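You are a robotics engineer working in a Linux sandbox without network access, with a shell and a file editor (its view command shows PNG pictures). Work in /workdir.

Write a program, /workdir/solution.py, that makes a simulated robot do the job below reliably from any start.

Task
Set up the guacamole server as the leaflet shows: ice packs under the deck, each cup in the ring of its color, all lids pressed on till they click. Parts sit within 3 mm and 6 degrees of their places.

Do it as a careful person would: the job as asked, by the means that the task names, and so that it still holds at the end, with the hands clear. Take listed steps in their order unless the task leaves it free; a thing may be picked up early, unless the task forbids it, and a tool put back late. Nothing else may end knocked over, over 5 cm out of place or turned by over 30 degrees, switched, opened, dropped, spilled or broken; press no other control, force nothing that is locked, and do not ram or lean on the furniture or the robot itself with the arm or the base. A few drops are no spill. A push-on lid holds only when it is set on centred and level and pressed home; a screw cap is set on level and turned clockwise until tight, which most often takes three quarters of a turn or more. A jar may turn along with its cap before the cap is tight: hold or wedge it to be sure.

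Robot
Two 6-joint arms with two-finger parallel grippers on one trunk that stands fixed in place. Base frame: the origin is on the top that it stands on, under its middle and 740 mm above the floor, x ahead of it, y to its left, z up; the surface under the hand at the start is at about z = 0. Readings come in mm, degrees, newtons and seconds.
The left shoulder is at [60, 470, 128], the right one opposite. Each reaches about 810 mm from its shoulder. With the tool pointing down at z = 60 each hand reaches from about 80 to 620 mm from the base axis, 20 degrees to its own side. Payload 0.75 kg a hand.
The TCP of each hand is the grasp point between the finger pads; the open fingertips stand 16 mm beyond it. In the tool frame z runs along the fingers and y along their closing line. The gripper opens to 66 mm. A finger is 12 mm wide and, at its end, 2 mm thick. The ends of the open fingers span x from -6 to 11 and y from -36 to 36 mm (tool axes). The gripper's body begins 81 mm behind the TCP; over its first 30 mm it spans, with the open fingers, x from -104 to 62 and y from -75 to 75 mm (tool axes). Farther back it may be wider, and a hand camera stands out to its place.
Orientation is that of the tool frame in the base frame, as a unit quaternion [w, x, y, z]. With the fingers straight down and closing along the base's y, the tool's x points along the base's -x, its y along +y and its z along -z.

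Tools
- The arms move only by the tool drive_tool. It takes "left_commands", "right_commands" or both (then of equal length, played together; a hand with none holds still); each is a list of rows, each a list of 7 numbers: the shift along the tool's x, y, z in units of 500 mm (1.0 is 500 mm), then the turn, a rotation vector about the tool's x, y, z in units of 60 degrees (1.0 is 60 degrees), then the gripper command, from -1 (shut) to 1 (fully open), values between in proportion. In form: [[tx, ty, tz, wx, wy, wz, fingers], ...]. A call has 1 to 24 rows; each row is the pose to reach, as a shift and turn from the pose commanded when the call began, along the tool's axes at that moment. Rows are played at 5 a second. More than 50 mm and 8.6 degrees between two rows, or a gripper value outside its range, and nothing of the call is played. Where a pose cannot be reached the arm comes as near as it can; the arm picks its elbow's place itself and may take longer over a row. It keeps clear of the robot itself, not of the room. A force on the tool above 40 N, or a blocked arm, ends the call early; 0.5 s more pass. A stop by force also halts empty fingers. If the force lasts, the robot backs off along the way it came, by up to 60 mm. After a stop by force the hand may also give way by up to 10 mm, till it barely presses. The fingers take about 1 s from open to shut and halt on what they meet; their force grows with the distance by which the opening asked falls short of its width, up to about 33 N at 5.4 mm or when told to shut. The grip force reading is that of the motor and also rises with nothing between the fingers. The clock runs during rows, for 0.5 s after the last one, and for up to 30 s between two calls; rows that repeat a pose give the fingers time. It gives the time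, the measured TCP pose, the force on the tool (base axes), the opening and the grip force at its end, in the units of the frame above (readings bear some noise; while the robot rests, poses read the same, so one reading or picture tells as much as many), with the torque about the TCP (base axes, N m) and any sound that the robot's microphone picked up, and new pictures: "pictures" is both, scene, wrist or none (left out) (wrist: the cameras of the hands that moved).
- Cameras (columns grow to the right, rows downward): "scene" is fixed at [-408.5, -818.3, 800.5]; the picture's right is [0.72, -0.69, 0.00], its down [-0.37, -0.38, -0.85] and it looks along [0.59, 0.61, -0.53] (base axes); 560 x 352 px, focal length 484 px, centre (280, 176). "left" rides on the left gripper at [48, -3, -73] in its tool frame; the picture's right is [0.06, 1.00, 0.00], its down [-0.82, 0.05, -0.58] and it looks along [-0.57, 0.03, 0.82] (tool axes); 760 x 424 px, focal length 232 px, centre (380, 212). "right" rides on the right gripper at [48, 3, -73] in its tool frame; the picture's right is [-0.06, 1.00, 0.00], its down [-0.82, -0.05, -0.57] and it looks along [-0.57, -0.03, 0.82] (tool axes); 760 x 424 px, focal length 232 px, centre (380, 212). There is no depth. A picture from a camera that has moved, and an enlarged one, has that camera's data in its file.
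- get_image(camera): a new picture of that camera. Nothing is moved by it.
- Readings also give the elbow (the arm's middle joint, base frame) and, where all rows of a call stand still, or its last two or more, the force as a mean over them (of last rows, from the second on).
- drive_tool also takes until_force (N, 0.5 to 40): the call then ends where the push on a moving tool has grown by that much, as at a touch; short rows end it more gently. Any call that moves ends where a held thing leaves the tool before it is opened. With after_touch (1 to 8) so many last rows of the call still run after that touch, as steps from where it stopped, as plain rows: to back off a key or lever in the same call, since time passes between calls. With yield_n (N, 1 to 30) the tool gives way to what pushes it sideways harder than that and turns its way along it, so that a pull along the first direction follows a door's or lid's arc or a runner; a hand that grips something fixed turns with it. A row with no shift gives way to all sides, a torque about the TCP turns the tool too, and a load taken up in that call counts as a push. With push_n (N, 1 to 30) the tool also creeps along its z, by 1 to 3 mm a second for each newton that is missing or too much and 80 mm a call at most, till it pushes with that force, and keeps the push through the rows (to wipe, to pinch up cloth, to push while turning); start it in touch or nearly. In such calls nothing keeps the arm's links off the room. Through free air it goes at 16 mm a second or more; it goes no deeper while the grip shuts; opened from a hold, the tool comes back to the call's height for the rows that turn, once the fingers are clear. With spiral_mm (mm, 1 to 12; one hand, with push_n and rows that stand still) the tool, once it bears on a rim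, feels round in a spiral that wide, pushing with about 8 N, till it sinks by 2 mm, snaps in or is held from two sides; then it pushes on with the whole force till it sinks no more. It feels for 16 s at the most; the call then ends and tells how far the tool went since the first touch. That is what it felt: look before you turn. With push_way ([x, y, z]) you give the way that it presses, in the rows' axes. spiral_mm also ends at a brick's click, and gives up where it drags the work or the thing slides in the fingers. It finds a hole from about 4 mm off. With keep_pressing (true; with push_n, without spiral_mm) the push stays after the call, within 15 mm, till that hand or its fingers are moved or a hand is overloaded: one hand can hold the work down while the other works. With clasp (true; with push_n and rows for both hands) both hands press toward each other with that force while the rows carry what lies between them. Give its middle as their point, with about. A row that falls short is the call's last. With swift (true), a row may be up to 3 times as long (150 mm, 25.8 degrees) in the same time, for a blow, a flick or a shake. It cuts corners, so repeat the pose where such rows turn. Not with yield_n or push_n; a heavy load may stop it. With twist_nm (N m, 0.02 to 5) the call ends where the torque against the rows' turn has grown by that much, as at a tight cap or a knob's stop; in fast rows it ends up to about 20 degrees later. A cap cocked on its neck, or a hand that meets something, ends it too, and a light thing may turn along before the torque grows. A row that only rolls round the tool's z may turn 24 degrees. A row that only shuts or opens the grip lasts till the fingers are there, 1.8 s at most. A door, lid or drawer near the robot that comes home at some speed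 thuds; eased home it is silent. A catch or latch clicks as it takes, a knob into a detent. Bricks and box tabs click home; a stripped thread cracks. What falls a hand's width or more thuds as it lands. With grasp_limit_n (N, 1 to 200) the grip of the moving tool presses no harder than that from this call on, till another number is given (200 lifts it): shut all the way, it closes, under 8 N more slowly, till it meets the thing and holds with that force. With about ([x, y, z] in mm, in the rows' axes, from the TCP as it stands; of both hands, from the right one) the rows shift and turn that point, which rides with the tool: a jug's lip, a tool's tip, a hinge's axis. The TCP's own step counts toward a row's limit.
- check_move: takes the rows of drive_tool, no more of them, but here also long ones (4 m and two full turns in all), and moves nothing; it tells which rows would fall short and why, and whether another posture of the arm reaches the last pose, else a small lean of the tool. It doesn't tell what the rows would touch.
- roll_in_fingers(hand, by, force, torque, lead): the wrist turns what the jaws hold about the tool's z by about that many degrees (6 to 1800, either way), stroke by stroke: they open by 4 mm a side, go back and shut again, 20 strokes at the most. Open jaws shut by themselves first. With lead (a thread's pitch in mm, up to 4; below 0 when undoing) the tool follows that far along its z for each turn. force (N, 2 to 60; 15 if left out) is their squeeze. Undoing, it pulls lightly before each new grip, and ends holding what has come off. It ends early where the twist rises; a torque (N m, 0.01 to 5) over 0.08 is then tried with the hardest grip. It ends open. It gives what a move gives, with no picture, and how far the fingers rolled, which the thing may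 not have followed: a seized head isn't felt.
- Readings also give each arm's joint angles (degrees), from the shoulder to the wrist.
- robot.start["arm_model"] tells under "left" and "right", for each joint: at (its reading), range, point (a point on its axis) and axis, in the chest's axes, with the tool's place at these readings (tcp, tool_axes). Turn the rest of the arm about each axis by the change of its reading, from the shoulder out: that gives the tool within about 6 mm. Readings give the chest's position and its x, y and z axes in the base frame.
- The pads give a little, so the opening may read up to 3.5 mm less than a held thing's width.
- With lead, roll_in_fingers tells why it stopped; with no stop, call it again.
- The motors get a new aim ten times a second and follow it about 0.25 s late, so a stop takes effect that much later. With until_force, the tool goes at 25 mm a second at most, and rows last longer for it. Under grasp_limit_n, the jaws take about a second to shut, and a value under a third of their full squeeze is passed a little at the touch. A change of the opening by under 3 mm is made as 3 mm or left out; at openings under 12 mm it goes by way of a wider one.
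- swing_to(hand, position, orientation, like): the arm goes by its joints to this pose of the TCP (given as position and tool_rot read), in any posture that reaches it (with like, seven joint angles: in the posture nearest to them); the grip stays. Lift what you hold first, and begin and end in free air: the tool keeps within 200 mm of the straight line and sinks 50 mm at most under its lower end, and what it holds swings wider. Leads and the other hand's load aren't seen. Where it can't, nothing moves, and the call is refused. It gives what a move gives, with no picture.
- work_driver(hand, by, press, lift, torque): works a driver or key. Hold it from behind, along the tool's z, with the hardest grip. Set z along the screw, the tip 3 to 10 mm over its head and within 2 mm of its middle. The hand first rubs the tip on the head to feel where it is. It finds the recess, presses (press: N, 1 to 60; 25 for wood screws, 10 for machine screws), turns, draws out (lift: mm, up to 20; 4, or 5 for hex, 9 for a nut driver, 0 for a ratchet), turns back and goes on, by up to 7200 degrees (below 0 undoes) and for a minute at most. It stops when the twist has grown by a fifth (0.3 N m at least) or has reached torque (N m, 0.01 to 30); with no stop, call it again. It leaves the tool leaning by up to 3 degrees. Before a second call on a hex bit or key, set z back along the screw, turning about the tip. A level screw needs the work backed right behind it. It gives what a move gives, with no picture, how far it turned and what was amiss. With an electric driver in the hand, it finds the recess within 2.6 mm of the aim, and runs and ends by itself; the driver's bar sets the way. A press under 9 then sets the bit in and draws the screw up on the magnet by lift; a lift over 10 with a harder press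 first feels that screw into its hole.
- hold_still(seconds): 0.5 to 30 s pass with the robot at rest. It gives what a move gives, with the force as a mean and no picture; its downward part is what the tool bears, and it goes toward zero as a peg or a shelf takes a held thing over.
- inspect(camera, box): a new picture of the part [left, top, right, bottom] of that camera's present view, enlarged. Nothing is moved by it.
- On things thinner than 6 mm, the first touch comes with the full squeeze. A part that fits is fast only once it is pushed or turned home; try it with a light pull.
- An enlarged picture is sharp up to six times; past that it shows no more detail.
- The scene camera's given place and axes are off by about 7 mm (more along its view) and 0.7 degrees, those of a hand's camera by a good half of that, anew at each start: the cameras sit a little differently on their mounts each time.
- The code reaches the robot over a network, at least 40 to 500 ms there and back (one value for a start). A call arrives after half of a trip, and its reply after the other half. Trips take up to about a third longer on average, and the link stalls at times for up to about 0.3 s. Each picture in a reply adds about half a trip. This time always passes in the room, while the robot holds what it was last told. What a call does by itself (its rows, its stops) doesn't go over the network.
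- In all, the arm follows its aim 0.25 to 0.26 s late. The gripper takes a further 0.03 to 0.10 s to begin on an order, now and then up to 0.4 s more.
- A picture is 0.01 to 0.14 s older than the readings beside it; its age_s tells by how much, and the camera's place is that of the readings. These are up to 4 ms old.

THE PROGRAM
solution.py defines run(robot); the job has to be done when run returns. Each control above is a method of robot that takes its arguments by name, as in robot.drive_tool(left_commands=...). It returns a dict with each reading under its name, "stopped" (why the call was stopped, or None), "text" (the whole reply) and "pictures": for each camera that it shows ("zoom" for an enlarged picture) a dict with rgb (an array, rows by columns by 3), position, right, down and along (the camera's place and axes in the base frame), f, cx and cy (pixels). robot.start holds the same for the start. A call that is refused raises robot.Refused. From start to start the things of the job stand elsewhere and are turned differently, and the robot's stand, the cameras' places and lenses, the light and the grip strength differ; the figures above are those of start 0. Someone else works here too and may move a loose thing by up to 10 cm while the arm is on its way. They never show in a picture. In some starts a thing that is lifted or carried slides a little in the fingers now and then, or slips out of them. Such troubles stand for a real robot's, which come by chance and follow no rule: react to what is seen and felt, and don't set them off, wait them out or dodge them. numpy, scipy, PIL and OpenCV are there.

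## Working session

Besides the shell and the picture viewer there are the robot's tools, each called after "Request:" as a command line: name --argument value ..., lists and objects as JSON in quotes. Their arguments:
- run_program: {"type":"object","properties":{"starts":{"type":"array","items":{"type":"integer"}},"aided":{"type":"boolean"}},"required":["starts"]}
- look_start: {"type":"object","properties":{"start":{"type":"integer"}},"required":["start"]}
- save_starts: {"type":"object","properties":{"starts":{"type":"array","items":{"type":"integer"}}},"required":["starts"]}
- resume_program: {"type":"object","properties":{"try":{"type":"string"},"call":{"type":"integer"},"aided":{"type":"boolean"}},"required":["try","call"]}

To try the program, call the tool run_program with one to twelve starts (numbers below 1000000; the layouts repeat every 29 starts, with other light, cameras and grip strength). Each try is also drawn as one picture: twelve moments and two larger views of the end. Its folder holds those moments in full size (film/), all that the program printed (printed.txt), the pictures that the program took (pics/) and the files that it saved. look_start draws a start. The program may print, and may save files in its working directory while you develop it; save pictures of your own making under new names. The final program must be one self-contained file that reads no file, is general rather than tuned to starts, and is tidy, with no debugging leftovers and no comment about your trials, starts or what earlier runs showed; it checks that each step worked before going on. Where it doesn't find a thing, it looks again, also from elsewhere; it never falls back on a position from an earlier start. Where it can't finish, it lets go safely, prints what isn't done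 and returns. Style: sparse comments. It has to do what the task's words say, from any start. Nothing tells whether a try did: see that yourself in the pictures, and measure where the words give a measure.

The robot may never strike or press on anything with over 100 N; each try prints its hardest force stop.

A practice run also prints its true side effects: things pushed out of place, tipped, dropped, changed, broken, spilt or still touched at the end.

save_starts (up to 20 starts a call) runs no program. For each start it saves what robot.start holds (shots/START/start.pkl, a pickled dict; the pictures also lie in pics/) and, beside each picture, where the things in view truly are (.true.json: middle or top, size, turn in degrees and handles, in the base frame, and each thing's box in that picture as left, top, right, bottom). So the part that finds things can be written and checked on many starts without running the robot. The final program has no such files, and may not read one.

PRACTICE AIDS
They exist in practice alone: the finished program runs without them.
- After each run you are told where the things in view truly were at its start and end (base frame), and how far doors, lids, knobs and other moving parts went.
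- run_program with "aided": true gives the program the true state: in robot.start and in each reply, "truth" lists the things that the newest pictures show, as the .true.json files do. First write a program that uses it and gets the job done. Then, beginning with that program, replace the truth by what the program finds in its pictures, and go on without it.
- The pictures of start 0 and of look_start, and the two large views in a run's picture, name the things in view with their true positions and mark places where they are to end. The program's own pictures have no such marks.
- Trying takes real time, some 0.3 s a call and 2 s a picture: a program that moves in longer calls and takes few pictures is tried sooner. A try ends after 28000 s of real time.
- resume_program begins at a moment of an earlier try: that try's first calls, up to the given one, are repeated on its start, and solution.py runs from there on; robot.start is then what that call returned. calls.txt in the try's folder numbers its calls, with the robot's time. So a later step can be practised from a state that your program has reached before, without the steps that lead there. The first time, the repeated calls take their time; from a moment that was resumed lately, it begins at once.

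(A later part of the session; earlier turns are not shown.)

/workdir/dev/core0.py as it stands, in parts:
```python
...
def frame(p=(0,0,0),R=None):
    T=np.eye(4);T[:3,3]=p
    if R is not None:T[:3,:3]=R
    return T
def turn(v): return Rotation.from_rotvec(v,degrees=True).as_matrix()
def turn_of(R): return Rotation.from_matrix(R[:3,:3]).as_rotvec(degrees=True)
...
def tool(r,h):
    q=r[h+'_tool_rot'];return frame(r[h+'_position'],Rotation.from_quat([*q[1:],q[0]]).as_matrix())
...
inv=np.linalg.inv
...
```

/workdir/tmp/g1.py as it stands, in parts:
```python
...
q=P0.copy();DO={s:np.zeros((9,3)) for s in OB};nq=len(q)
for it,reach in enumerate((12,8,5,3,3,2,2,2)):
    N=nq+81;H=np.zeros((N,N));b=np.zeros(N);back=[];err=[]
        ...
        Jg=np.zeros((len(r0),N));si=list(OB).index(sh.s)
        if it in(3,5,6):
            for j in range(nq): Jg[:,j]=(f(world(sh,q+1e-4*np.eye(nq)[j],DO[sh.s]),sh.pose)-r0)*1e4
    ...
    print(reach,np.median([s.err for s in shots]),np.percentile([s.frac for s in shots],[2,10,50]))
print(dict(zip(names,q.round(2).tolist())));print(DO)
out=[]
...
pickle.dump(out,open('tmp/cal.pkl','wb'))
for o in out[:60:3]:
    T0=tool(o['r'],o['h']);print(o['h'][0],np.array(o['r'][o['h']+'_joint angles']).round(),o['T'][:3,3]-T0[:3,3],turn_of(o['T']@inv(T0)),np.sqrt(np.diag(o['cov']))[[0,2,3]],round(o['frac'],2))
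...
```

```bash
cd /workdir && python3 - <<'E'
s=open('tmp/g1.py').read()
s=s.replace("if it in(3,5,6):","if it>2:").replace("(12,8,5,3,3,2,2,2)","(14,10,6,5,4,3,3,2,2,2)").replace(";print(DO)",";print(DO[3].T)").replace("for o in out[:60:3]","for o in []")
open('tmp/g1.py','w').write(s)
E
export OPENBLAS_NUM_THREADS=1; time python3 tmp/g1.py
cat > tmp/k1.py <<'E'
import sys;sys.path.insert(0,'dev')
from core0 import *
from scipy.optimize import least_squares
C=pickle.load(open('tmp/cal.pkl','rb'))
def chain(h,q):
    sg=1 if h=='left' else -1
    R=np.eye(3);p=np.array([60,470*sg,128.]);A=[];P=[]
    for a,ax,l in zip(q,([0,0,-sg],[0,1,0],[0,1,0],[0,0,-sg],[0,1,0],[0,0,-sg]),([0,0,0],[60,0,300],[0,0,200],[0,0,100],[0,0,104.7],[0,0,95])):
        A.append(R@ax);P.append(p);R=R@turn(a*np.array(ax,float));p=p+R@l
    return frame(p,R),np.array(A),np.array(P)
def qs(o): return np.array(o['r'][o['h']+'_joint angles'])[[0,1,3,4,5,6]]
def dif(A,B): return np.r_[A[:3,3]-B[:3,3],turn_of(A@inv(B))]
if __name__=='__main__':
  for s in(3,7,18):
    for h in('left','right'):
        O=[o for o in C if o['s']==s and o['h']==h and o['frac']>.6 and o['cov'][0,0]<.6]
        D=np.array([dif(tool(o['r'],h),chain(h,qs(o))[0]) for o in O]);print(s,h,len(O),'fk-read',D.mean(0),D.std(0))
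        D=np.array([dif(o['T'],tool(o['r'],h)) for o in O]);print('   true-read',D.mean(0),D.std(0))
        for mode in range(4):
            Js=[]
            for o in O:
                T,A,P=chain(h,qs(o));J=np.c_[np.cross(A,T[:3,3]-P)*np.pi/180,A].T
                R=T[:3,:3];B=[J,np.block([[R,0*R],[0*R,R]])]
                if mode>0: B.append(np.eye(6)[:,:3]); B.append(np.c_[np.cross(np.eye(3)[:2],T[:3,3]-P[0])*np.pi/180,np.eye(3)[:2]].T)
                if mode>1:
                    cm=[(P[1]+P[2])/2,(P[2]+P[4])/2,P[5]];m=[.8,.75,.9]
                    tg=np.array([sum(m[k]*np.cross(cm[k]-P[j],[0,0,-9.81])@A[j] for k in range([0,0,1,2,2,2][j],3)) for j in range(6)])/1000
                    B.append((J*tg)[:,1:5])
                if mode>2:
                    e=np.linalg.solve(J,dif(frame(*o['r']['cmd']),tool(o['r'],h)));B.append(J*np.tanh(e/.1))
                Js.append(np.hstack(B))
            J=np.array(Js);w=np.array([2,2,2,12,12,12.]);n=J.shape[2]
            pr=1/np.r_[[3]*6,[1]*3,[.4]*3,[4]*3,[.5]*2,[.3]*4,[.2]*6][:n]
            x=least_squares(lambda x:np.r_[((J@x-D)*w).ravel(),pr*x],np.zeros(n),loss='soft_l1').x
            print('   ',mode,1.48*np.median(abs(J@x-D),0),x if mode in(0,3) else '')
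E
python3 tmp/k1.py
```

```text
14 1.9737945161150574 [0.04 0.1  0.2 ]
10 0.7830998018055724 [0.12 0.24 0.45]
6 0.5943299702501872 [0.17 0.3  0.54]
5 0.5058823115468681 [0.21 0.35 0.57]
4 0.3202889980398716 [0.32 0.47 0.71]
3 0.2179505280814034 [0.31 0.56 0.8 ]
3 0.16654556016129168 [0.35 0.58 0.83]
2 0.1377905598615752 [0.36 0.62 0.88]
2 0.1202705279986265 [0.36 0.62 0.9 ]
2 0.11327178169198132 [0.36 0.65 0.91]
{'zt': 11.98, 'px': 71.99, 'y1': 45.98, 'y2': -32.98, 'ro': 33.07, 'ri': 24.5, 'dhx': 114.66, 'dhy': 82.67, 'thx': 115.11, 'thy': 83.16, 'tz': 49.72, 'cr': 27.83, 'phx': 25.9, 'phy': 64.8, 'pr': 2.5}
[[ 0.03  0.07 -0.48 -0.02  0.17  0.41  0.34 -0.22 -0.36]
 [ 0.08 -0.02  0.08  0.31 -0.42  0.32 -0.32 -0.11  0.05]
 [ 0.05  0.08 -0.44  0.21 -0.   -0.   -0.    0.   -0.  ]]
3 left 29 fk-read [-0.17  0.22  0.07 -0.04 -0.01  0.06] [0.2  0.23 0.27 0.05 0.04 0.07]
   true-read [ 4.62  3.97  0.02  1.95 -0.77 -1.49] [1.95 0.97 1.3  0.29 0.54 0.3 ]
    0 [0.52 1.15 1.   0.11 0.08 0.06] [ 0.15  0.38 -0.41 -1.78  1.48 -1.11 -1.5   1.23 -0.63  0.16 -0.1   0.02]
    1 [0.26 0.19 0.23 0.06 0.06 0.05] 
    2 [0.24 0.21 0.23 0.04 0.05 0.05] 
    3 [0.23 0.18 0.2  0.05 0.06 0.05] [ 0.51 -0.13  0.4  -1.65  1.22 -0.77 -0.22  0.05 -0.52  0.11 -0.2   0.01  5.67 -1.61  1.41  0.16 -0.03 -0.   -0.    0.   -0.01 -0.   -0.    0.    0.01  0.03  0.02]
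3 right 25 fk-read [-0.14 -0.21  0.22  0.05 -0.04 -0.05] [0.31 0.22 0.3  0.06 0.07 0.07]
   true-read [ 0.49  1.99  1.62  0.03 -1.55  2.39] [0.87 1.55 1.4  0.49 0.39 0.28]
    0 [0.59 0.43 0.56 0.08 0.09 0.08] [ 0.65 -0.28  0.21 -1.39 -0.82 -1.6  -0.57  0.18 -0.49 -0.1  -0.05 -0.03]
    1 [0.36 0.28 0.52 0.08 0.12 0.07] 
    2 [0.41 0.26 0.54 0.06 0.11 0.08] 
    3 [0.3  0.25 0.58 0.05 0.11 0.08] [ 0.47 -0.53  0.59 -1.58 -0.92 -1.76 -0.45 -0.05 -0.04 -0.11 -0.07 -0.03 -1.8   1.09  1.34 -0.2   0.27  0.   -0.09  0.05  0.24 -0.01 -0.01 -0.01  0.07  0.01 -0.01]
7 left 28 fk-read [-0.07  0.24  0.16 -0.05 -0.03  0.04] [0.19 0.22 0.34 0.06 0.08 0.06]
   true-read [-2.9  -1.35  1.32 -1.69  1.68  3.78] [1.6  1.56 1.41 0.54 0.71 0.34]
    0 [0.6  0.88 0.91 0.08 0.09 0.06] [-0.57 -0.29  0.22  2.21 -0.41  2.95  0.37 -0.45 -0.66 -0.02 -0.12 -0.04]
    1 [0.27 0.35 0.34 0.08 0.07 0.06] 
    2 [0.26 0.31 0.29 0.07 0.07 0.06] 
    3 [0.25 0.31 0.33 0.07 0.06 0.04] [-0.63  0.36 -0.23  2.25 -0.47  2.89 -0.46 -0.16  0.27  0.   -0.06 -0.04 -1.8   2.23  1.46 -0.2  -0.17 -0.01  0.03  0.1  -0.06  0.02  0.01  0.01  0.02 -0.02  0.02]
7 right 26 fk-read [-0.23 -0.26  0.14  0.03 -0.01 -0.05] [0.24 0.22 0.38 0.07 0.06 0.06]
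   true-read [-2.77  8.73  2.44  1.5  -2.29  0.13] [3.66 2.93 2.19 0.85 0.51 0.58]
    0 [2.28 3.48 1.82 0.23 0.26 0.16] [ 1.4  -0.49  0.51 -1.2  -2.74  1.62  0.82  1.18 -1.02  0.04  0.02  0.03]
    1 [0.51 0.89 0.52 0.11 0.11 0.11] 
    2 [0.43 1.04 0.46 0.12 0.09 0.11] 
    3 [0.6  1.   0.45 0.12 0.09 0.13] [  0.38   0.64  -1.11  -1.37  -2.69   0.67  -0.05   0.01  -0.92  -0.11   0.08   0.01 -12.17  -0.11   1.71  -0.19   0.21  -0.04   0.1   -0.19  -0.05  -0.02   0.     0.    -0.03   0.05   0.05]
18 left 23 fk-read [-0.21  0.28 -0.   -0.02 -0.02  0.03] [0.21 0.24 0.27 0.06 0.06 0.06]
   true-read [-2.77 -6.42 -0.73 -2.4  -0.95 -0.39] [1.78 1.96 1.72 0.49 0.62 0.53]
    0 [0.86 0.89 2.34 0.22 0.25 0.08] [ 0.32 -0.63  1.12  0.77 -2.73 -0.25  0.1  -1.19 -0.15  0.03 -0.27  0.  ]
    1 [0.16 0.28 0.21 0.06 0.14 0.04] 
    2 [0.23 0.26 0.22 0.06 0.12 0.04] 
    3 [0.22 0.21 0.23 0.05 0.12 0.04] [-0.34  0.65  0.29  0.96 -2.66 -0.91 -0.83 -0.1   0.52  0.23 -0.15  0.02 -7.36  0.66  1.22 -0.28 -0.67  0.   -0.02  0.15 -0.04  0.01  0.01 -0.01  0.01 -0.03  0.02]
18 right 24 fk-read [-0.2  -0.29  0.09  0.02 -0.01 -0.04] [0.27 0.18 0.35 0.05 0.06 0.06]
   true-read [ 0.74  4.89  0.03 -1.17 -3.67  3.61] [1.97 2.69 2.16 0.79 0.49 0.58]
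    0 [1.24 0.97 0.23 0.13 0.22 0.07] [ 1.73  0.31 -0.42 -3.75 -0.97 -1.43 -0.49  0.56 -0.7   0.02  0.06 -0.02]
    1 [0.33 0.47 0.32 0.11 0.05 0.06] 
    2 [0.29 0.44 0.35 0.09 0.05 0.06] 
    3 [0.26 0.42 0.4  0.08 0.05 0.06] [ 1.07  0.28 -0.35 -3.8  -0.98 -2.08 -0.17  0.21 -0.7  -0.05 -0.08 -0.03 -4.93  3.44  0.76 -0.2   0.06 -0.02 -0.    0.   -0.01 -0.01  0.01  0.03  0.03  0.01 -0.04]
real	1m26.383s
user	1m26.050s
sys	0m1.620s
```

```bash
cd /workdir && cat > tmp/k2.py <<'E'
import sys;sys.path.insert(0,'tmp')
from k1 import *
im=np.full((600,1500,3),255,np.uint8)
cols=[(255,0,0),(0,0,255),(0,160,0),(0,160,255),(200,0,200),(0,0,0)]
for ci,(s,h) in enumerate((s,h) for s in(3,7,18) for h in('left','right')):
    O=[o for o in C if o['s']==s and o['h']==h];E=[];Dq=[];TG=[];F=[]
    for a,o in zip(O,O[1:]):
        T,A,P=chain(h,qs(o));J=np.c_[np.cross(A,T[:3,3]-P)*np.pi/180,A].T
        E.append(np.linalg.solve(J,dif(frame(*o['r']['cmd']),tool(o['r'],h))));Dq.append(qs(o)-qs(a))
        cm=[(P[1]+P[2])/2,(P[2]+P[4])/2,P[5]];m=[.8,.75,.9]
        TG.append(np.array([sum(m[k]*np.cross(cm[k]-P[j],[0,0,-9.81])@A[j] for k in range([0,0,1,2,2,2][j],3)) for j in range(6)])/1000)
        F.append(J[:3].T@o['r'][h+'_ft_force']*180/np.pi/1000+J[3:].T@o['r'][h+'_wrist_torque'])
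    E,Dq,TG,F=map(np.array,(E,Dq,TG,F))
    print(s,h,'pos',np.array([np.median(E[Dq[:,j]>2,j]) for j in range(6)]),'neg',np.array([np.median(E[Dq[:,j]<-2,j]) for j in range(6)]),'k',np.array([-np.polyfit(np.radians(E[:,j]),F[:,j],1)[0] for j in range(6)]).round())
    for j in range(6):
        cv2.line(im,(j*250,150),(j*250+240,150),(0,0,0));cv2.line(im,(j*250,450),(j*250+240,450),(0,0,0));cv2.line(im,(j*250+125,0),(j*250+125,600),(0,0,0))
        for e,d,t in zip(E[:,j],Dq[:,j],TG[:,j]):
            cv2.circle(im,(int(j*250+125+np.clip(d*3,-120,120)),int(150-e*120)),2,cols[ci],-1)
            cv2.circle(im,(int(j*250+125+t*[1,12,28,200,200,1][j]),int(450-e*120)),2,cols[ci],-1)
cv2.imwrite('tmp/a.png',im)
E
python3 tmp/k2.py
```

```text
3 left pos [-0.16  0.38  0.06  0.27  0.08  0.13] neg [ 0.01 -0.34 -0.14  0.06 -0.2  -0.16] k [ 20. -17. 140.  10. -20.   0.]
3 right pos [-0.04  0.43  0.12  0.43  0.26  0.11] neg [-0.   -0.94 -0.41  0.38  0.01 -0.23] k [  3.   4. 179.  -3. -35.   2.]
7 left pos [-0.01  0.69 -0.11  0.06  0.29  0.15] neg [ 0.08 -0.13 -0.73 -0.18 -0.02 -0.14] k [  5. -25. 232.   9. -51.   1.]
7 right pos [ 0.08  0.12  0.44  0.26 -0.02  0.07] neg [-0.11 -0.96 -0.32  0.24 -0.31 -0.27] k [ 34.  -7. 216.  -6.  46.  -1.]
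18 left pos [ 0.01  0.74 -0.04  0.05  0.44  0.36] neg [ 0.07 -0.21 -0.83 -0.03  0.08 -0.06] k [   8.  -20.  251.    6. -126.    2.]
18 right pos [-0.01  0.27  0.36  0.45  0.08 -0.03] neg [-0.12 -1.01 -0.41  0.39 -0.28 -0.23] k [ 30.  -7.  90.  -3. -22.   1.]
```

View /workdir/tmp/a.png

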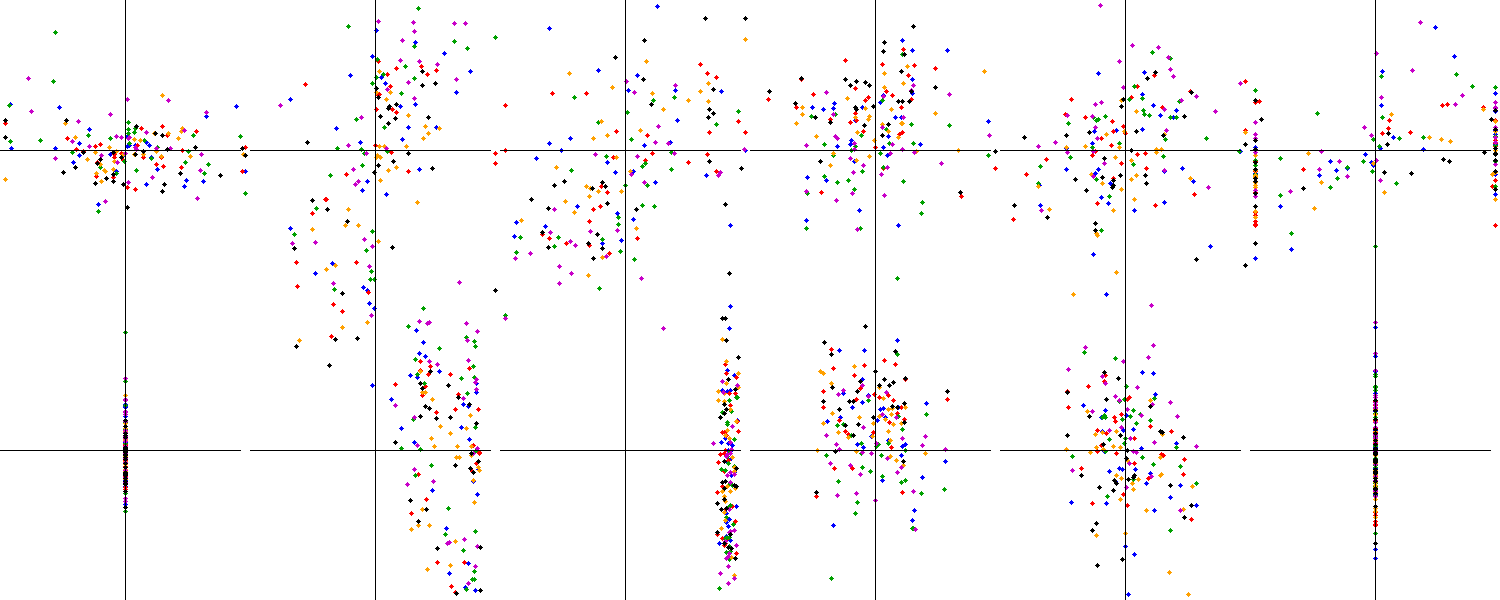

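```bash
cd /workdir && cat > dev/kin0.py <<'E'
import numpy as np,pickle
from scipy.spatial.transform import Rotation
np.set_printoptions(precision=2,suppress=True,linewidth=200)
inv=np.linalg.inv
def frame(p=(0,0,0),R=None):
    T=np.eye(4);T[:3,3]=p
    if R is not None:T[:3,:3]=R
    return T
def turn(v): return Rotation.from_rotvec(v,degrees=True).as_matrix()
def turn_of(R): return Rotation.from_matrix(R[:3,:3]).as_rotvec(degrees=True)
def tool(r,h):
    q=r[h+'_tool_rot'];return frame(r[h+'_position'],Rotation.from_quat([*q[1:],q[0]]).as_matrix())
SH={'left':np.array([60,470,128.]),'right':np.array([60,-470,128.])}
def chain(h,q):
    R=np.eye(3);p=SH[h];A=[];P=[]
    for a,ax,l in zip(q,np.eye(3)[[2,1,1,2,1,2]],([0,0,0],[60,0,300],[0,0,200],[0,0,100],[0,0,104.7],[0,0,95])):
        A.append(R@ax);P.append(p);R=R@turn(a*ax);p=p+R@l
    A=np.array(A);return frame(p,R),np.c_[np.cross(A,p-np.array(P))*np.pi/180,A].T
def ik(h,T):
    w=T[:3,3]-199.7*T[:3,2]-SH[h];d=np.linalg.norm(w);U=np.hypot(60,300);k=np.degrees(np.arctan2(60,300))
    bend=np.arccos(np.clip((d*d-U*U-9e4)/(600*U),-1,1))
    q0=np.degrees(np.arctan2(w[1],w[0]));q1=np.degrees(np.arccos(w[2]/d)-np.arctan2(300*np.sin(bend),U+300*np.cos(bend)))-k;q2=np.degrees(bend)+k
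    R=(turn([0,0,q0])@turn([0,q1+q2,0])).T@T[:3,:3]
    return np.r_[q0,q1,q2,Rotation.from_matrix(R).as_euler('ZYZ',degrees=True)]
def ori(yaw,pitch=0): return turn([0,0,yaw])@turn([0,180-pitch,0])
E
cat dev/kin0.py > solution.py; cat >> solution.py <<'E'
def run(robot):
    out=open('log.txt','w');h='right';L=[]
    for p,R in(([400,-250,130],ori(35)),([320,30,120],ori(20,15)),([170,-260,100],ori(100,0))):
        q=Rotation.from_matrix(R).as_quat()
        r=robot.swing_to(hand=h,position=p,orientation=[q[3],*q[:3]])
        cmd=frame(p,R);q0=ik(h,cmd)
        print('swing',r['time_s'],r['stopped'],q0,ik(h,tool(r,h))-q0,file=out)
        for a in(0,3,3.3,3.6,3.3,3,2.7,2.4,2.1,1.8,1.5,-3,0):
            T=chain(h,q0+a*np.array([1,-1,1,1,1,1]))[0];D=inv(cmd)@T
            rows=[[*(D[:3,3]/500*k),*(turn_of(D)/60*k),1] for k in(.34,.67,1)]
            r=robot.drive_tool(right_commands=rows);cmd=T
            qm=ik(h,tool(r,h));J=chain(h,qm)[1];tau=J[:3].T@r[h+'_ft_force']*180/np.pi/1000+J[3:].T@r[h+'_wrist_torque']
            print(a,ik(h,T)-qm,tau,file=out)
    out.close()
E
```

```text
(no output)
```

Request:
run_program --starts '[12]' --aided true

```text
start 12: the program ran to its end; ended at 52 s after 42 calls; force stops 0; side effects: none; picture: runs/006_start12/film.png
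truly, at the start (base frame, mm): ice tub middle [321.0, 260.0, 25.0], turned -91.0 degrees; ice pack middle [597.0, 599.0, 10.0], turned -164.0 degrees; ice pack middle [470.0, 427.0, 10.0], turned -159.0 degrees; cup deck middle [259.0, 540.0, 18.0], turned -71.0 degrees; green cup middle [281.0, 88.0, 23.0], turned 2.0 degrees; red cup middle [119.0, 156.0, 23.0], turned 137.0 degrees; purple cup middle [396.0, -106.0, 23.0], turned -97.0 degrees; yellow cup middle [458.0, 154.0, 23.0], turned 15.0 degrees; white cup middle [150.0, -73.0, 23.0], turned 6.0 degrees; cup lid middle [154.0, 344.0, 11.0], turned 121.0 degrees; cup lid middle [279.0, -34.0, 11.0], turned 140.0 degrees; cup lid middle [392.0, -4.0, 11.0], turned 143.0 degrees; cup lid middle [562.0, -22.0, 11.0], turned 162.0 degrees; cup lid middle [459.0, 296.0, 11.0], turned -87.0 degrees; sprouting rack middle [317.0, -470.0, 41.0], turned -90.0 degrees; tall glass middle [427.0, -280.0, 45.0], turned -90.0 degrees
truly, at the end (base frame, mm): ice tub middle [321.0, 260.0, 25.0], turned -91.0 degrees; ice pack middle [597.0, 599.0, 10.0], turned -164.0 degrees; ice pack middle [470.0, 427.0, 10.0], turned -159.0 degrees; cup deck middle [259.0, 540.0, 18.0], turned -71.0 degrees; green cup middle [281.0, 88.0, 23.0], turned 2.0 degrees; red cup middle [119.0, 156.0, 23.0], turned 137.0 degrees; purple cup middle [396.0, -106.0, 23.0], turned -97.0 degrees; yellow cup middle [458.0, 154.0, 23.0], turned 15.0 degrees; white cup middle [150.0, -73.0, 23.0], turned 6.0 degrees; cup lid middle [154.0, 344.0, 11.0], turned 121.0 degrees; cup lid middle [279.0, -34.0, 11.0], turned 140.0 degrees; cup lid middle [392.0, -4.0, 11.0], turned 143.0 degrees; cup lid middle [562.0, -22.0, 11.0], turned 162.0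 degrees; cup lid middle [459.0, 296.0, 11.0], turned -87.0 degrees; pit collar middle [254.0, -280.0, 12.0], turned -90.0 degrees; pit collar middle [254.0, -193.0, 12.0], turned -90.0 degrees
```

```bash
cd /workdir; cat $(ls -d runs/* | tail -1)/log.txt
```

```text
swing 1.4 None [32.91 11.01 94.71  0.   74.27 -2.09] [-0.    0.23  0.8   0.03  0.38 -0.04]
0 [ 0.06 -0.23 -0.78 -0.12 -0.27  0.11] [0.05 0.62 2.53 0.04 1.62 0.  ]
3 [ 0.45 -1.62  0.11  0.    0.02  0.59] [-0.14 -0.11 -3.22 -0.15 -2.38 -0.07]
3.3 [ 0.09 -1.38 -0.29  0.32  0.38  0.09] [-0.35  0.12 -2.87 -0.25 -2.   -0.03]
3.6 [ 0.28 -1.49 -0.06  0.17 -0.03  0.41] [-0.02  0.58 -1.78 -0.06 -1.75 -0.02]
3.3 [-0.06 -1.17 -0.35 -0.14 -0.35  0.07] [ 0.06  0.92  0.86  0.02  0.15 -0.01]
3 [-0.32 -0.81 -0.55 -0.05 -0.46 -0.17] [0.02 0.74 2.28 0.08 1.36 0.02]
2.7 [-0.14 -0.57 -0.72 -0.06 -0.09  0.05] [-0.01  0.84  1.3   0.03  0.65 -0.01]
2.4 [-0.2  -0.37 -0.6  -0.34 -0.35 -0.16] [0.33 0.56 2.78 0.23 1.76 0.05]
2.1 [-0.26 -0.19 -0.84 -0.19 -0.02 -0.33] [0.28 0.25 2.13 0.26 1.56 0.08]
1.8 [-0.19 -0.35 -0.83  0.02 -0.21 -0.14] [0.09 0.05 2.25 0.07 1.71 0.02]
1.5 [-0.03 -0.25 -0.88 -0.23 -0.09 -0.01] [0.13 0.36 2.38 0.06 1.64 0.  ]
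-3 [ 0.08 -0.28 -0.82 -0.19 -0.37  0.01] [-0.01  0.45  3.18  0.2   2.22  0.05]
0 [-0.03 -1.57  0.02  0.23  0.18  0.07] [-0.3   0.1  -2.99 -0.21 -2.33 -0.01]
swing 18.6 None [ 66.33  36.67  57.13 -11.13  75.97  48.07] [ 0.22  0.19  1.25  0.39 -0.25 -0.23]
0 [-0.14 -0.25 -1.08 -0.36  0.31  0.19] [-0.38  1.39  3.83  0.27  2.75 -0.01]
3 [-0.18 -2.06 -0.34  0.17  0.25 -0.07] [ 0.87 -0.16 -3.42  0.04 -3.18 -0.01]
3.3 [ 0.15 -1.86 -0.72 -0.07  0.28 -0.01] [ 0.75 -0.2  -4.16 -0.05 -3.57 -0.05]
3.6 [ 0.2  -1.91 -0.73 -0.06  0.44  0.09] [-0.2   1.59 -0.34 -0.09 -1.24 -0.  ]
3.3 [-0.15 -1.57 -0.78 -0.46 -0.21 -0.2 ] [ 0.2   1.04  0.27  0.17 -0.18  0.03]
3 [-0.21 -1.32 -0.47 -0.24 -0.36 -0.43] [ 0.38 -0.27 -1.18  0.19 -0.8   0.02]
2.7 [-0.17 -1.   -0.68 -0.14 -0.07 -0.34] [-0.09  0.17 -0.47  0.07 -0.38  0.02]
2.4 [-0.17 -0.64 -0.68 -0.36 -0.21 -0.23] [0.36 0.43 1.24 0.34 1.04 0.03]
2.1 [-0.12 -0.54 -0.41 -0.33 -0.31  0.15] [-0.41 -0.31  0.97  0.02  1.17  0.05]
1.8 [-0.13 -0.33 -0.61 -0.44 -0.05  0.09] [ 0.62 -1.02 -0.08  0.31  0.59  0.04]
1.5 [-0.12 -0.48 -0.63 -0.25 -0.09 -0.01] [ 0.32 -0.95 -0.76  0.18 -0.1   0.06]
-3 [ 0.12 -0.37 -0.95 -0.51 -0.14  0.22] [-0.57  0.88  3.53  0.27  3.08  0.06]
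0 [ 0.36 -1.86 -0.66 -0.07  0.66  0.38] [ 0.68 -0.37 -3.86 -0.17 -3.55 -0.08]
swing 36.7 None [ 62.35 -17.33 133.55   0.    63.78 -37.65] [ 0.04  0.88  0.06 -0.    0.12  0.22]
0 [-0.05 -0.84 -0.16  0.   -0.06 -0.23] [ 0.44  0.21 -1.73  0.22 -1.14 -0.04]
3 [ 0.47 -0.83 -0.02 -0.01  0.3   0.6 ] [-0.04 -0.27 -2.53 -0.11 -1.76 -0.08]
3.3 [ 0.15 -0.57 -0.25  0.25  0.6   0.14] [-0.22 -0.24 -2.78 -0.3  -1.96 -0.08]
3.6 [ 0.28 -0.72 -0.03  0.11  0.23  0.6 ] [-0.11 -0.2  -2.53 -0.17 -1.83 -0.09]
3.3 [-0.06 -0.36 -0.39 -0.04  0.01  0.29] [-0.09  0.07 -0.6   0.01 -0.22 -0.02]
3 [ 0.01 -0.11 -0.63 -0.31 -0.31  0.25] [0.2  0.38 1.63 0.21 1.05 0.03]
2.7 [ 0.01 -0.11 -0.69 -0.22 -0.18  0.1 ] [0.22 0.43 2.01 0.22 1.3  0.05]
2.4 [ 0.03 -0.31 -0.65  0.04 -0.23 -0.11] [-0.13  0.36  1.94 -0.1   1.25  0.  ]
2.1 [-0.15 -0.15 -0.71 -0.07  0.03 -0.37] [0.07 0.47 0.96 0.15 0.52 0.06]
1.8 [-0.06 -0.26 -0.79 -0.24 -0.23  0.15] [0.03 0.6  2.45 0.1  1.44 0.06]
1.5 [-0.07  0.01 -0.87 -0.25 -0.2   0.02] [-0.07  0.55  2.18  0.05  1.27  0.07]
-3 [-0.14 -0.09 -0.84 -0.4  -0.12  0.08] [0.37 0.45 2.16 0.44 1.34 0.04]
0 [ 0.09 -0.93  0.04  0.12  0.29  0.18] [-0.02 -0.15 -2.5  -0.15 -1.78 -0.05]
```

```bash
cd /workdir && cat dev/kin0.py > solution.py; cat >> solution.py <<'E'
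def run(robot):
    h='right';L=[]
    p,R=[380,-80,150],ori(45)
    q=Rotation.from_matrix(R).as_quat()
    r=robot.swing_to(hand=h,position=p,orientation=[q[3],*q[:3]])
    st=dict(cmd=frame(p,R));q0=ik(h,st['cmd']);v=np.array([1,-1,1,1,1,1])
    def go(tag,As):
        rows=[]
        for a in As:
            T=chain(h,q0+a*v)[0];D=inv(st['cmd'])@T;rows.append([*(D[:3,3]/500),*(turn_of(D)/60),1])
        r=robot.drive_tool(right_commands=rows);st['cmd']=T
        L.append((tag,As[-1],(ik(h,tool(r,h))-q0)*v,r['time_s'],r[h+'_joint angles'],r[h+'_ft_force']))
    for i in range(6): go('rep',[1,2,3]);go('rep',[2,1,0])
    for a in np.r_[np.arange(.1,3.01,.1),np.arange(2.9,-.01,-.1)]: go('ramp',[a])
    for i in range(4): go('slow',list(np.linspace(0,3,16)));go('slow',list(np.linspace(3,0,16)))
    for c in(3,3,3,2,2,1,1,0,0,0): go('dith',[c+a*(-1)**(k//2) for k,a in enumerate(np.repeat(np.linspace(1,0,10),2))])
    go('hold',[1,2,3])
    for i in range(6): go('hold',[3]*5)
    pickle.dump(L,open('log.pkl','wb'))
E
cat > tmp/p1.py <<'E'
import pickle,numpy as np,cv2,sys
L=pickle.load(open(sys.argv[1]+'/log.pkl','rb'))
im=np.full((1200,1600,3),255,np.uint8)
for j in range(6):
    y=j*200+100;cv2.line(im,(0,y),(1600,y),(0,0,0));cv2.line(im,(0,y-40),(1600,y-40),(200,200,200));cv2.line(im,(0,y+40),(1600,y+40),(200,200,200))
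    e=np.array([l[1]-l[2][j] for l in L]);e-=e.mean() if j in(1,2) else 0
    P=np.c_[10+np.arange(len(L))*16,y-e*(80 if j in(1,2) else 160)].astype(int)
    cv2.polylines(im,[P],False,(0,0,255))
    for p in P:cv2.circle(im,tuple(p),2,(0,0,0),-1)
for i,l in enumerate(L):
    if i==0 or l[0]!=L[i-1][0]: cv2.line(im,(2+i*16,0),(2+i*16,1200),(255,0,0));cv2.putText(im,l[0],(5+i*16,15),0,.5,(0,0,0))
cv2.imwrite('tmp/a.png',im)
E
```

```text
(no output)
```

Request:
run_program --starts '[12]' --aided true

```text
start 12: the program crashed; ended at 96 s after 82 calls; force stops 0; side effects: none; picture: runs/007_start12/film.png
truly, at the start (base frame, mm): ice tub middle [321.0, 260.0, 25.0], turned -91.0 degrees; ice pack middle [597.0, 599.0, 10.0], turned -164.0 degrees; ice pack middle [470.0, 427.0, 10.0], turned -159.0 degrees; cup deck middle [259.0, 540.0, 18.0], turned -71.0 degrees; green cup middle [281.0, 88.0, 23.0], turned 2.0 degrees; red cup middle [119.0, 156.0, 23.0], turned 137.0 degrees; purple cup middle [396.0, -106.0, 23.0], turned -97.0 degrees; yellow cup middle [458.0, 154.0, 23.0], turned 15.0 degrees; white cup middle [150.0, -73.0, 23.0], turned 6.0 degrees; cup lid middle [154.0, 344.0, 11.0], turned 121.0 degrees; cup lid middle [279.0, -34.0, 11.0], turned 140.0 degrees; cup lid middle [392.0, -4.0, 11.0], turned 143.0 degrees; cup lid middle [562.0, -22.0, 11.0], turned 162.0 degrees; cup lid middle [459.0, 296.0, 11.0], turned -87.0 degrees; sprouting rack middle [317.0, -470.0, 41.0], turned -90.0 degrees; tall glass middle [427.0, -280.0, 45.0], turned -90.0 degrees
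truly, at the end (base frame, mm): ice tub middle [321.0, 260.0, 25.0], turned -91.0 degrees; ice pack middle [597.0, 599.0, 10.0], turned -164.0 degrees; ice pack middle [470.0, 427.0, 10.0], turned -159.0 degrees; cup deck middle [259.0, 540.0, 18.0], turned -71.0 degrees; green cup middle [281.0, 88.0, 23.0], turned 2.0 degrees; red cup middle [119.0, 156.0, 23.0], turned 137.0 degrees; purple cup middle [396.0, -106.0, 23.0], turned -97.0 degrees; yellow cup middle [458.0, 154.0, 23.0], turned 15.0 degrees; white cup middle [150.0, -73.0, 23.0], turned 6.0 degrees; cup lid middle [154.0, 344.0, 11.0], turned 121.0 degrees; cup lid middle [279.0, -34.0, 11.0], turned 140.0 degrees; cup lid middle [392.0, -4.0, 11.0], turned 143.0 degrees; cup lid middle [562.0, -22.0, 11.0], turned 162.0 degrees; cup lid middle [459.0, 296.0, 11.0], turned -87.0 degrees; tall glass middle [427.0, -198.0, 45.0], turned -90.0 degrees; pit collar middle [342.0, -193.0, 12.0], turned -90.0 degrees
Traceback (most recent call last):
  File "solution.py", line 41, in run
    for c in(3,3,3,2,2,1,1,0,0,0): go('dith',[c+a*(-1)**(k//2) for k,a in enumerate(np.repeat(np.linspace(1,0,10),2))])
                                   ~~^^^^^^^^^^^^^^^^^^^^^^^^^^^^^^^^^^^^^^^^^^^^^^^^^^^^^^^^^^^^^^^^^^^^^^^^^^^^^^^^^^
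  File "solution.py", line 36, in go
    r=robot.drive_tool(right_commands=rows);st['cmd']=T
Refused: row 1 steps farther than a row can; nothing moved
```

```bash
cd /workdir && python3 tmp/p1.py $(ls -d runs/* | tail -1)
```

```text
Traceback (most recent call last):
  File "/workdir/tmp/p1.py", line 2, in <module>
    L=pickle.load(open(sys.argv[1]+'/log.pkl','rb'))
                  ~~~~^^^^^^^^^^^^^^^^^^^^^^^^^^^^^
FileNotFoundError: [Errno 2] No such file or directory: 'runs/007_start12/log.pkl'
```

View /workdir/tmp/a.png

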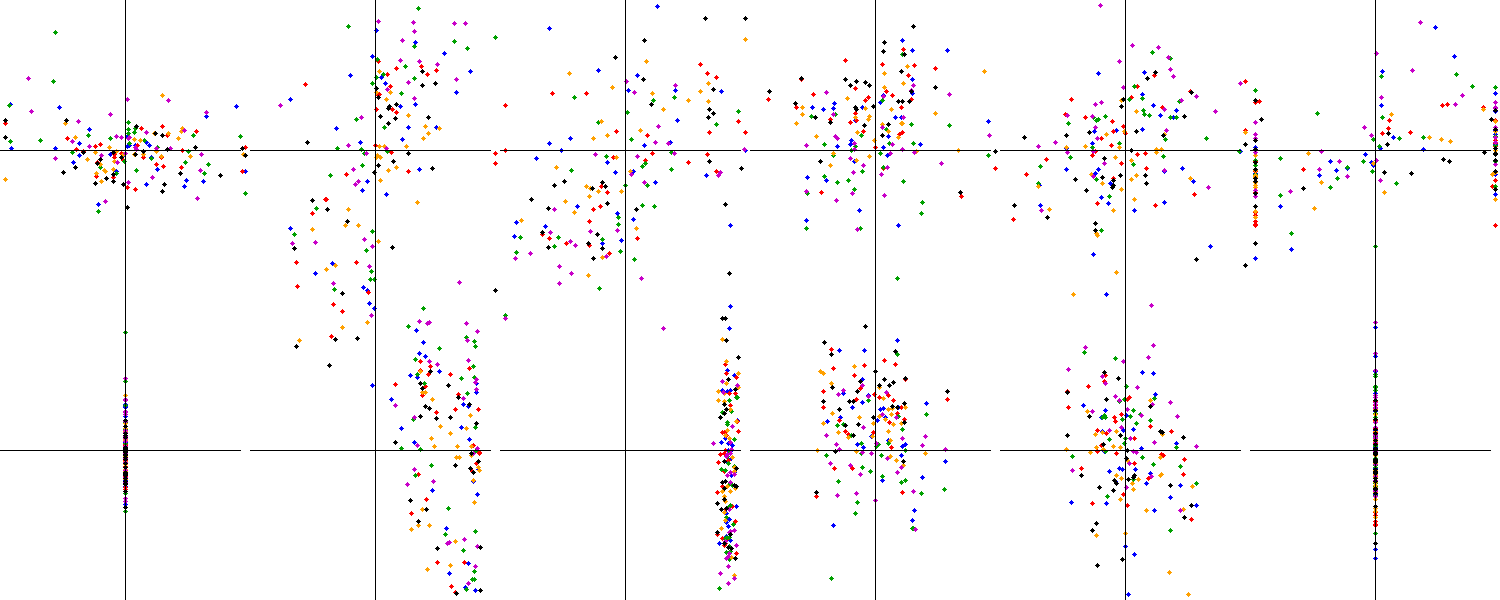

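```bash
cd /workdir && sed -i 's/for c in(3,3,3,2,2,1,1,0,0,0)/for c in(1,2,3,3,2,2,1,1,0,0)/' solution.py
```

```text
(no output)
```

Request:
run_program --starts '[12]' --aided true

```text
start 12: the program ran to its end; ended at 153 s after 98 calls; force stops 0; side effects: none; picture: runs/008_start12/film.png
truly, at the start (base frame, mm): ice tub middle [321.0, 260.0, 25.0], turned -91.0 degrees; ice pack middle [597.0, 599.0, 10.0], turned -164.0 degrees; ice pack middle [470.0, 427.0, 10.0], turned -159.0 degrees; cup deck middle [259.0, 540.0, 18.0], turned -71.0 degrees; green cup middle [281.0, 88.0, 23.0], turned 2.0 degrees; red cup middle [119.0, 156.0, 23.0], turned 137.0 degrees; purple cup middle [396.0, -106.0, 23.0], turned -97.0 degrees; yellow cup middle [458.0, 154.0, 23.0], turned 15.0 degrees; white cup middle [150.0, -73.0, 23.0], turned 6.0 degrees; cup lid middle [154.0, 344.0, 11.0], turned 121.0 degrees; cup lid middle [279.0, -34.0, 11.0], turned 140.0 degrees; cup lid middle [392.0, -4.0, 11.0], turned 143.0 degrees; cup lid middle [562.0, -22.0, 11.0], turned 162.0 degrees; cup lid middle [459.0, 296.0, 11.0], turned -87.0 degrees; sprouting rack middle [317.0, -470.0, 41.0], turned -90.0 degrees; tall glass middle [427.0, -280.0, 45.0], turned -90.0 degrees
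truly, at the end (base frame, mm): ice tub middle [321.0, 260.0, 25.0], turned -91.0 degrees; ice pack middle [597.0, 599.0, 10.0], turned -164.0 degrees; ice pack middle [470.0, 427.0, 10.0], turned -159.0 degrees; cup deck middle [259.0, 540.0, 18.0], turned -71.0 degrees; green cup middle [281.0, 88.0, 23.0], turned 2.0 degrees; red cup middle [119.0, 156.0, 23.0], turned 137.0 degrees; purple cup middle [396.0, -106.0, 23.0], turned -97.0 degrees; yellow cup middle [458.0, 154.0, 23.0], turned 15.0 degrees; white cup middle [150.0, -73.0, 23.0], turned 6.0 degrees; cup lid middle [154.0, 344.0, 11.0], turned 121.0 degrees; cup lid middle [279.0, -34.0, 11.0], turned 140.0 degrees; cup lid middle [392.0, -4.0, 11.0], turned 143.0 degrees; cup lid middle [562.0, -22.0, 11.0], turned 162.0 degrees; cup lid middle [459.0, 296.0, 11.0], turned -87.0 degrees; pit collar middle [342.0, -193.0, 12.0], turned -90.0 degrees; tall glass middle [427.0, -198.0, 45.0], turned -90.0 degrees
```

```bash
cd /workdir && rm tmp/a.png; python3 tmp/p1.py $(ls -d runs/* | tail -1)
```

```text
(no output)
```

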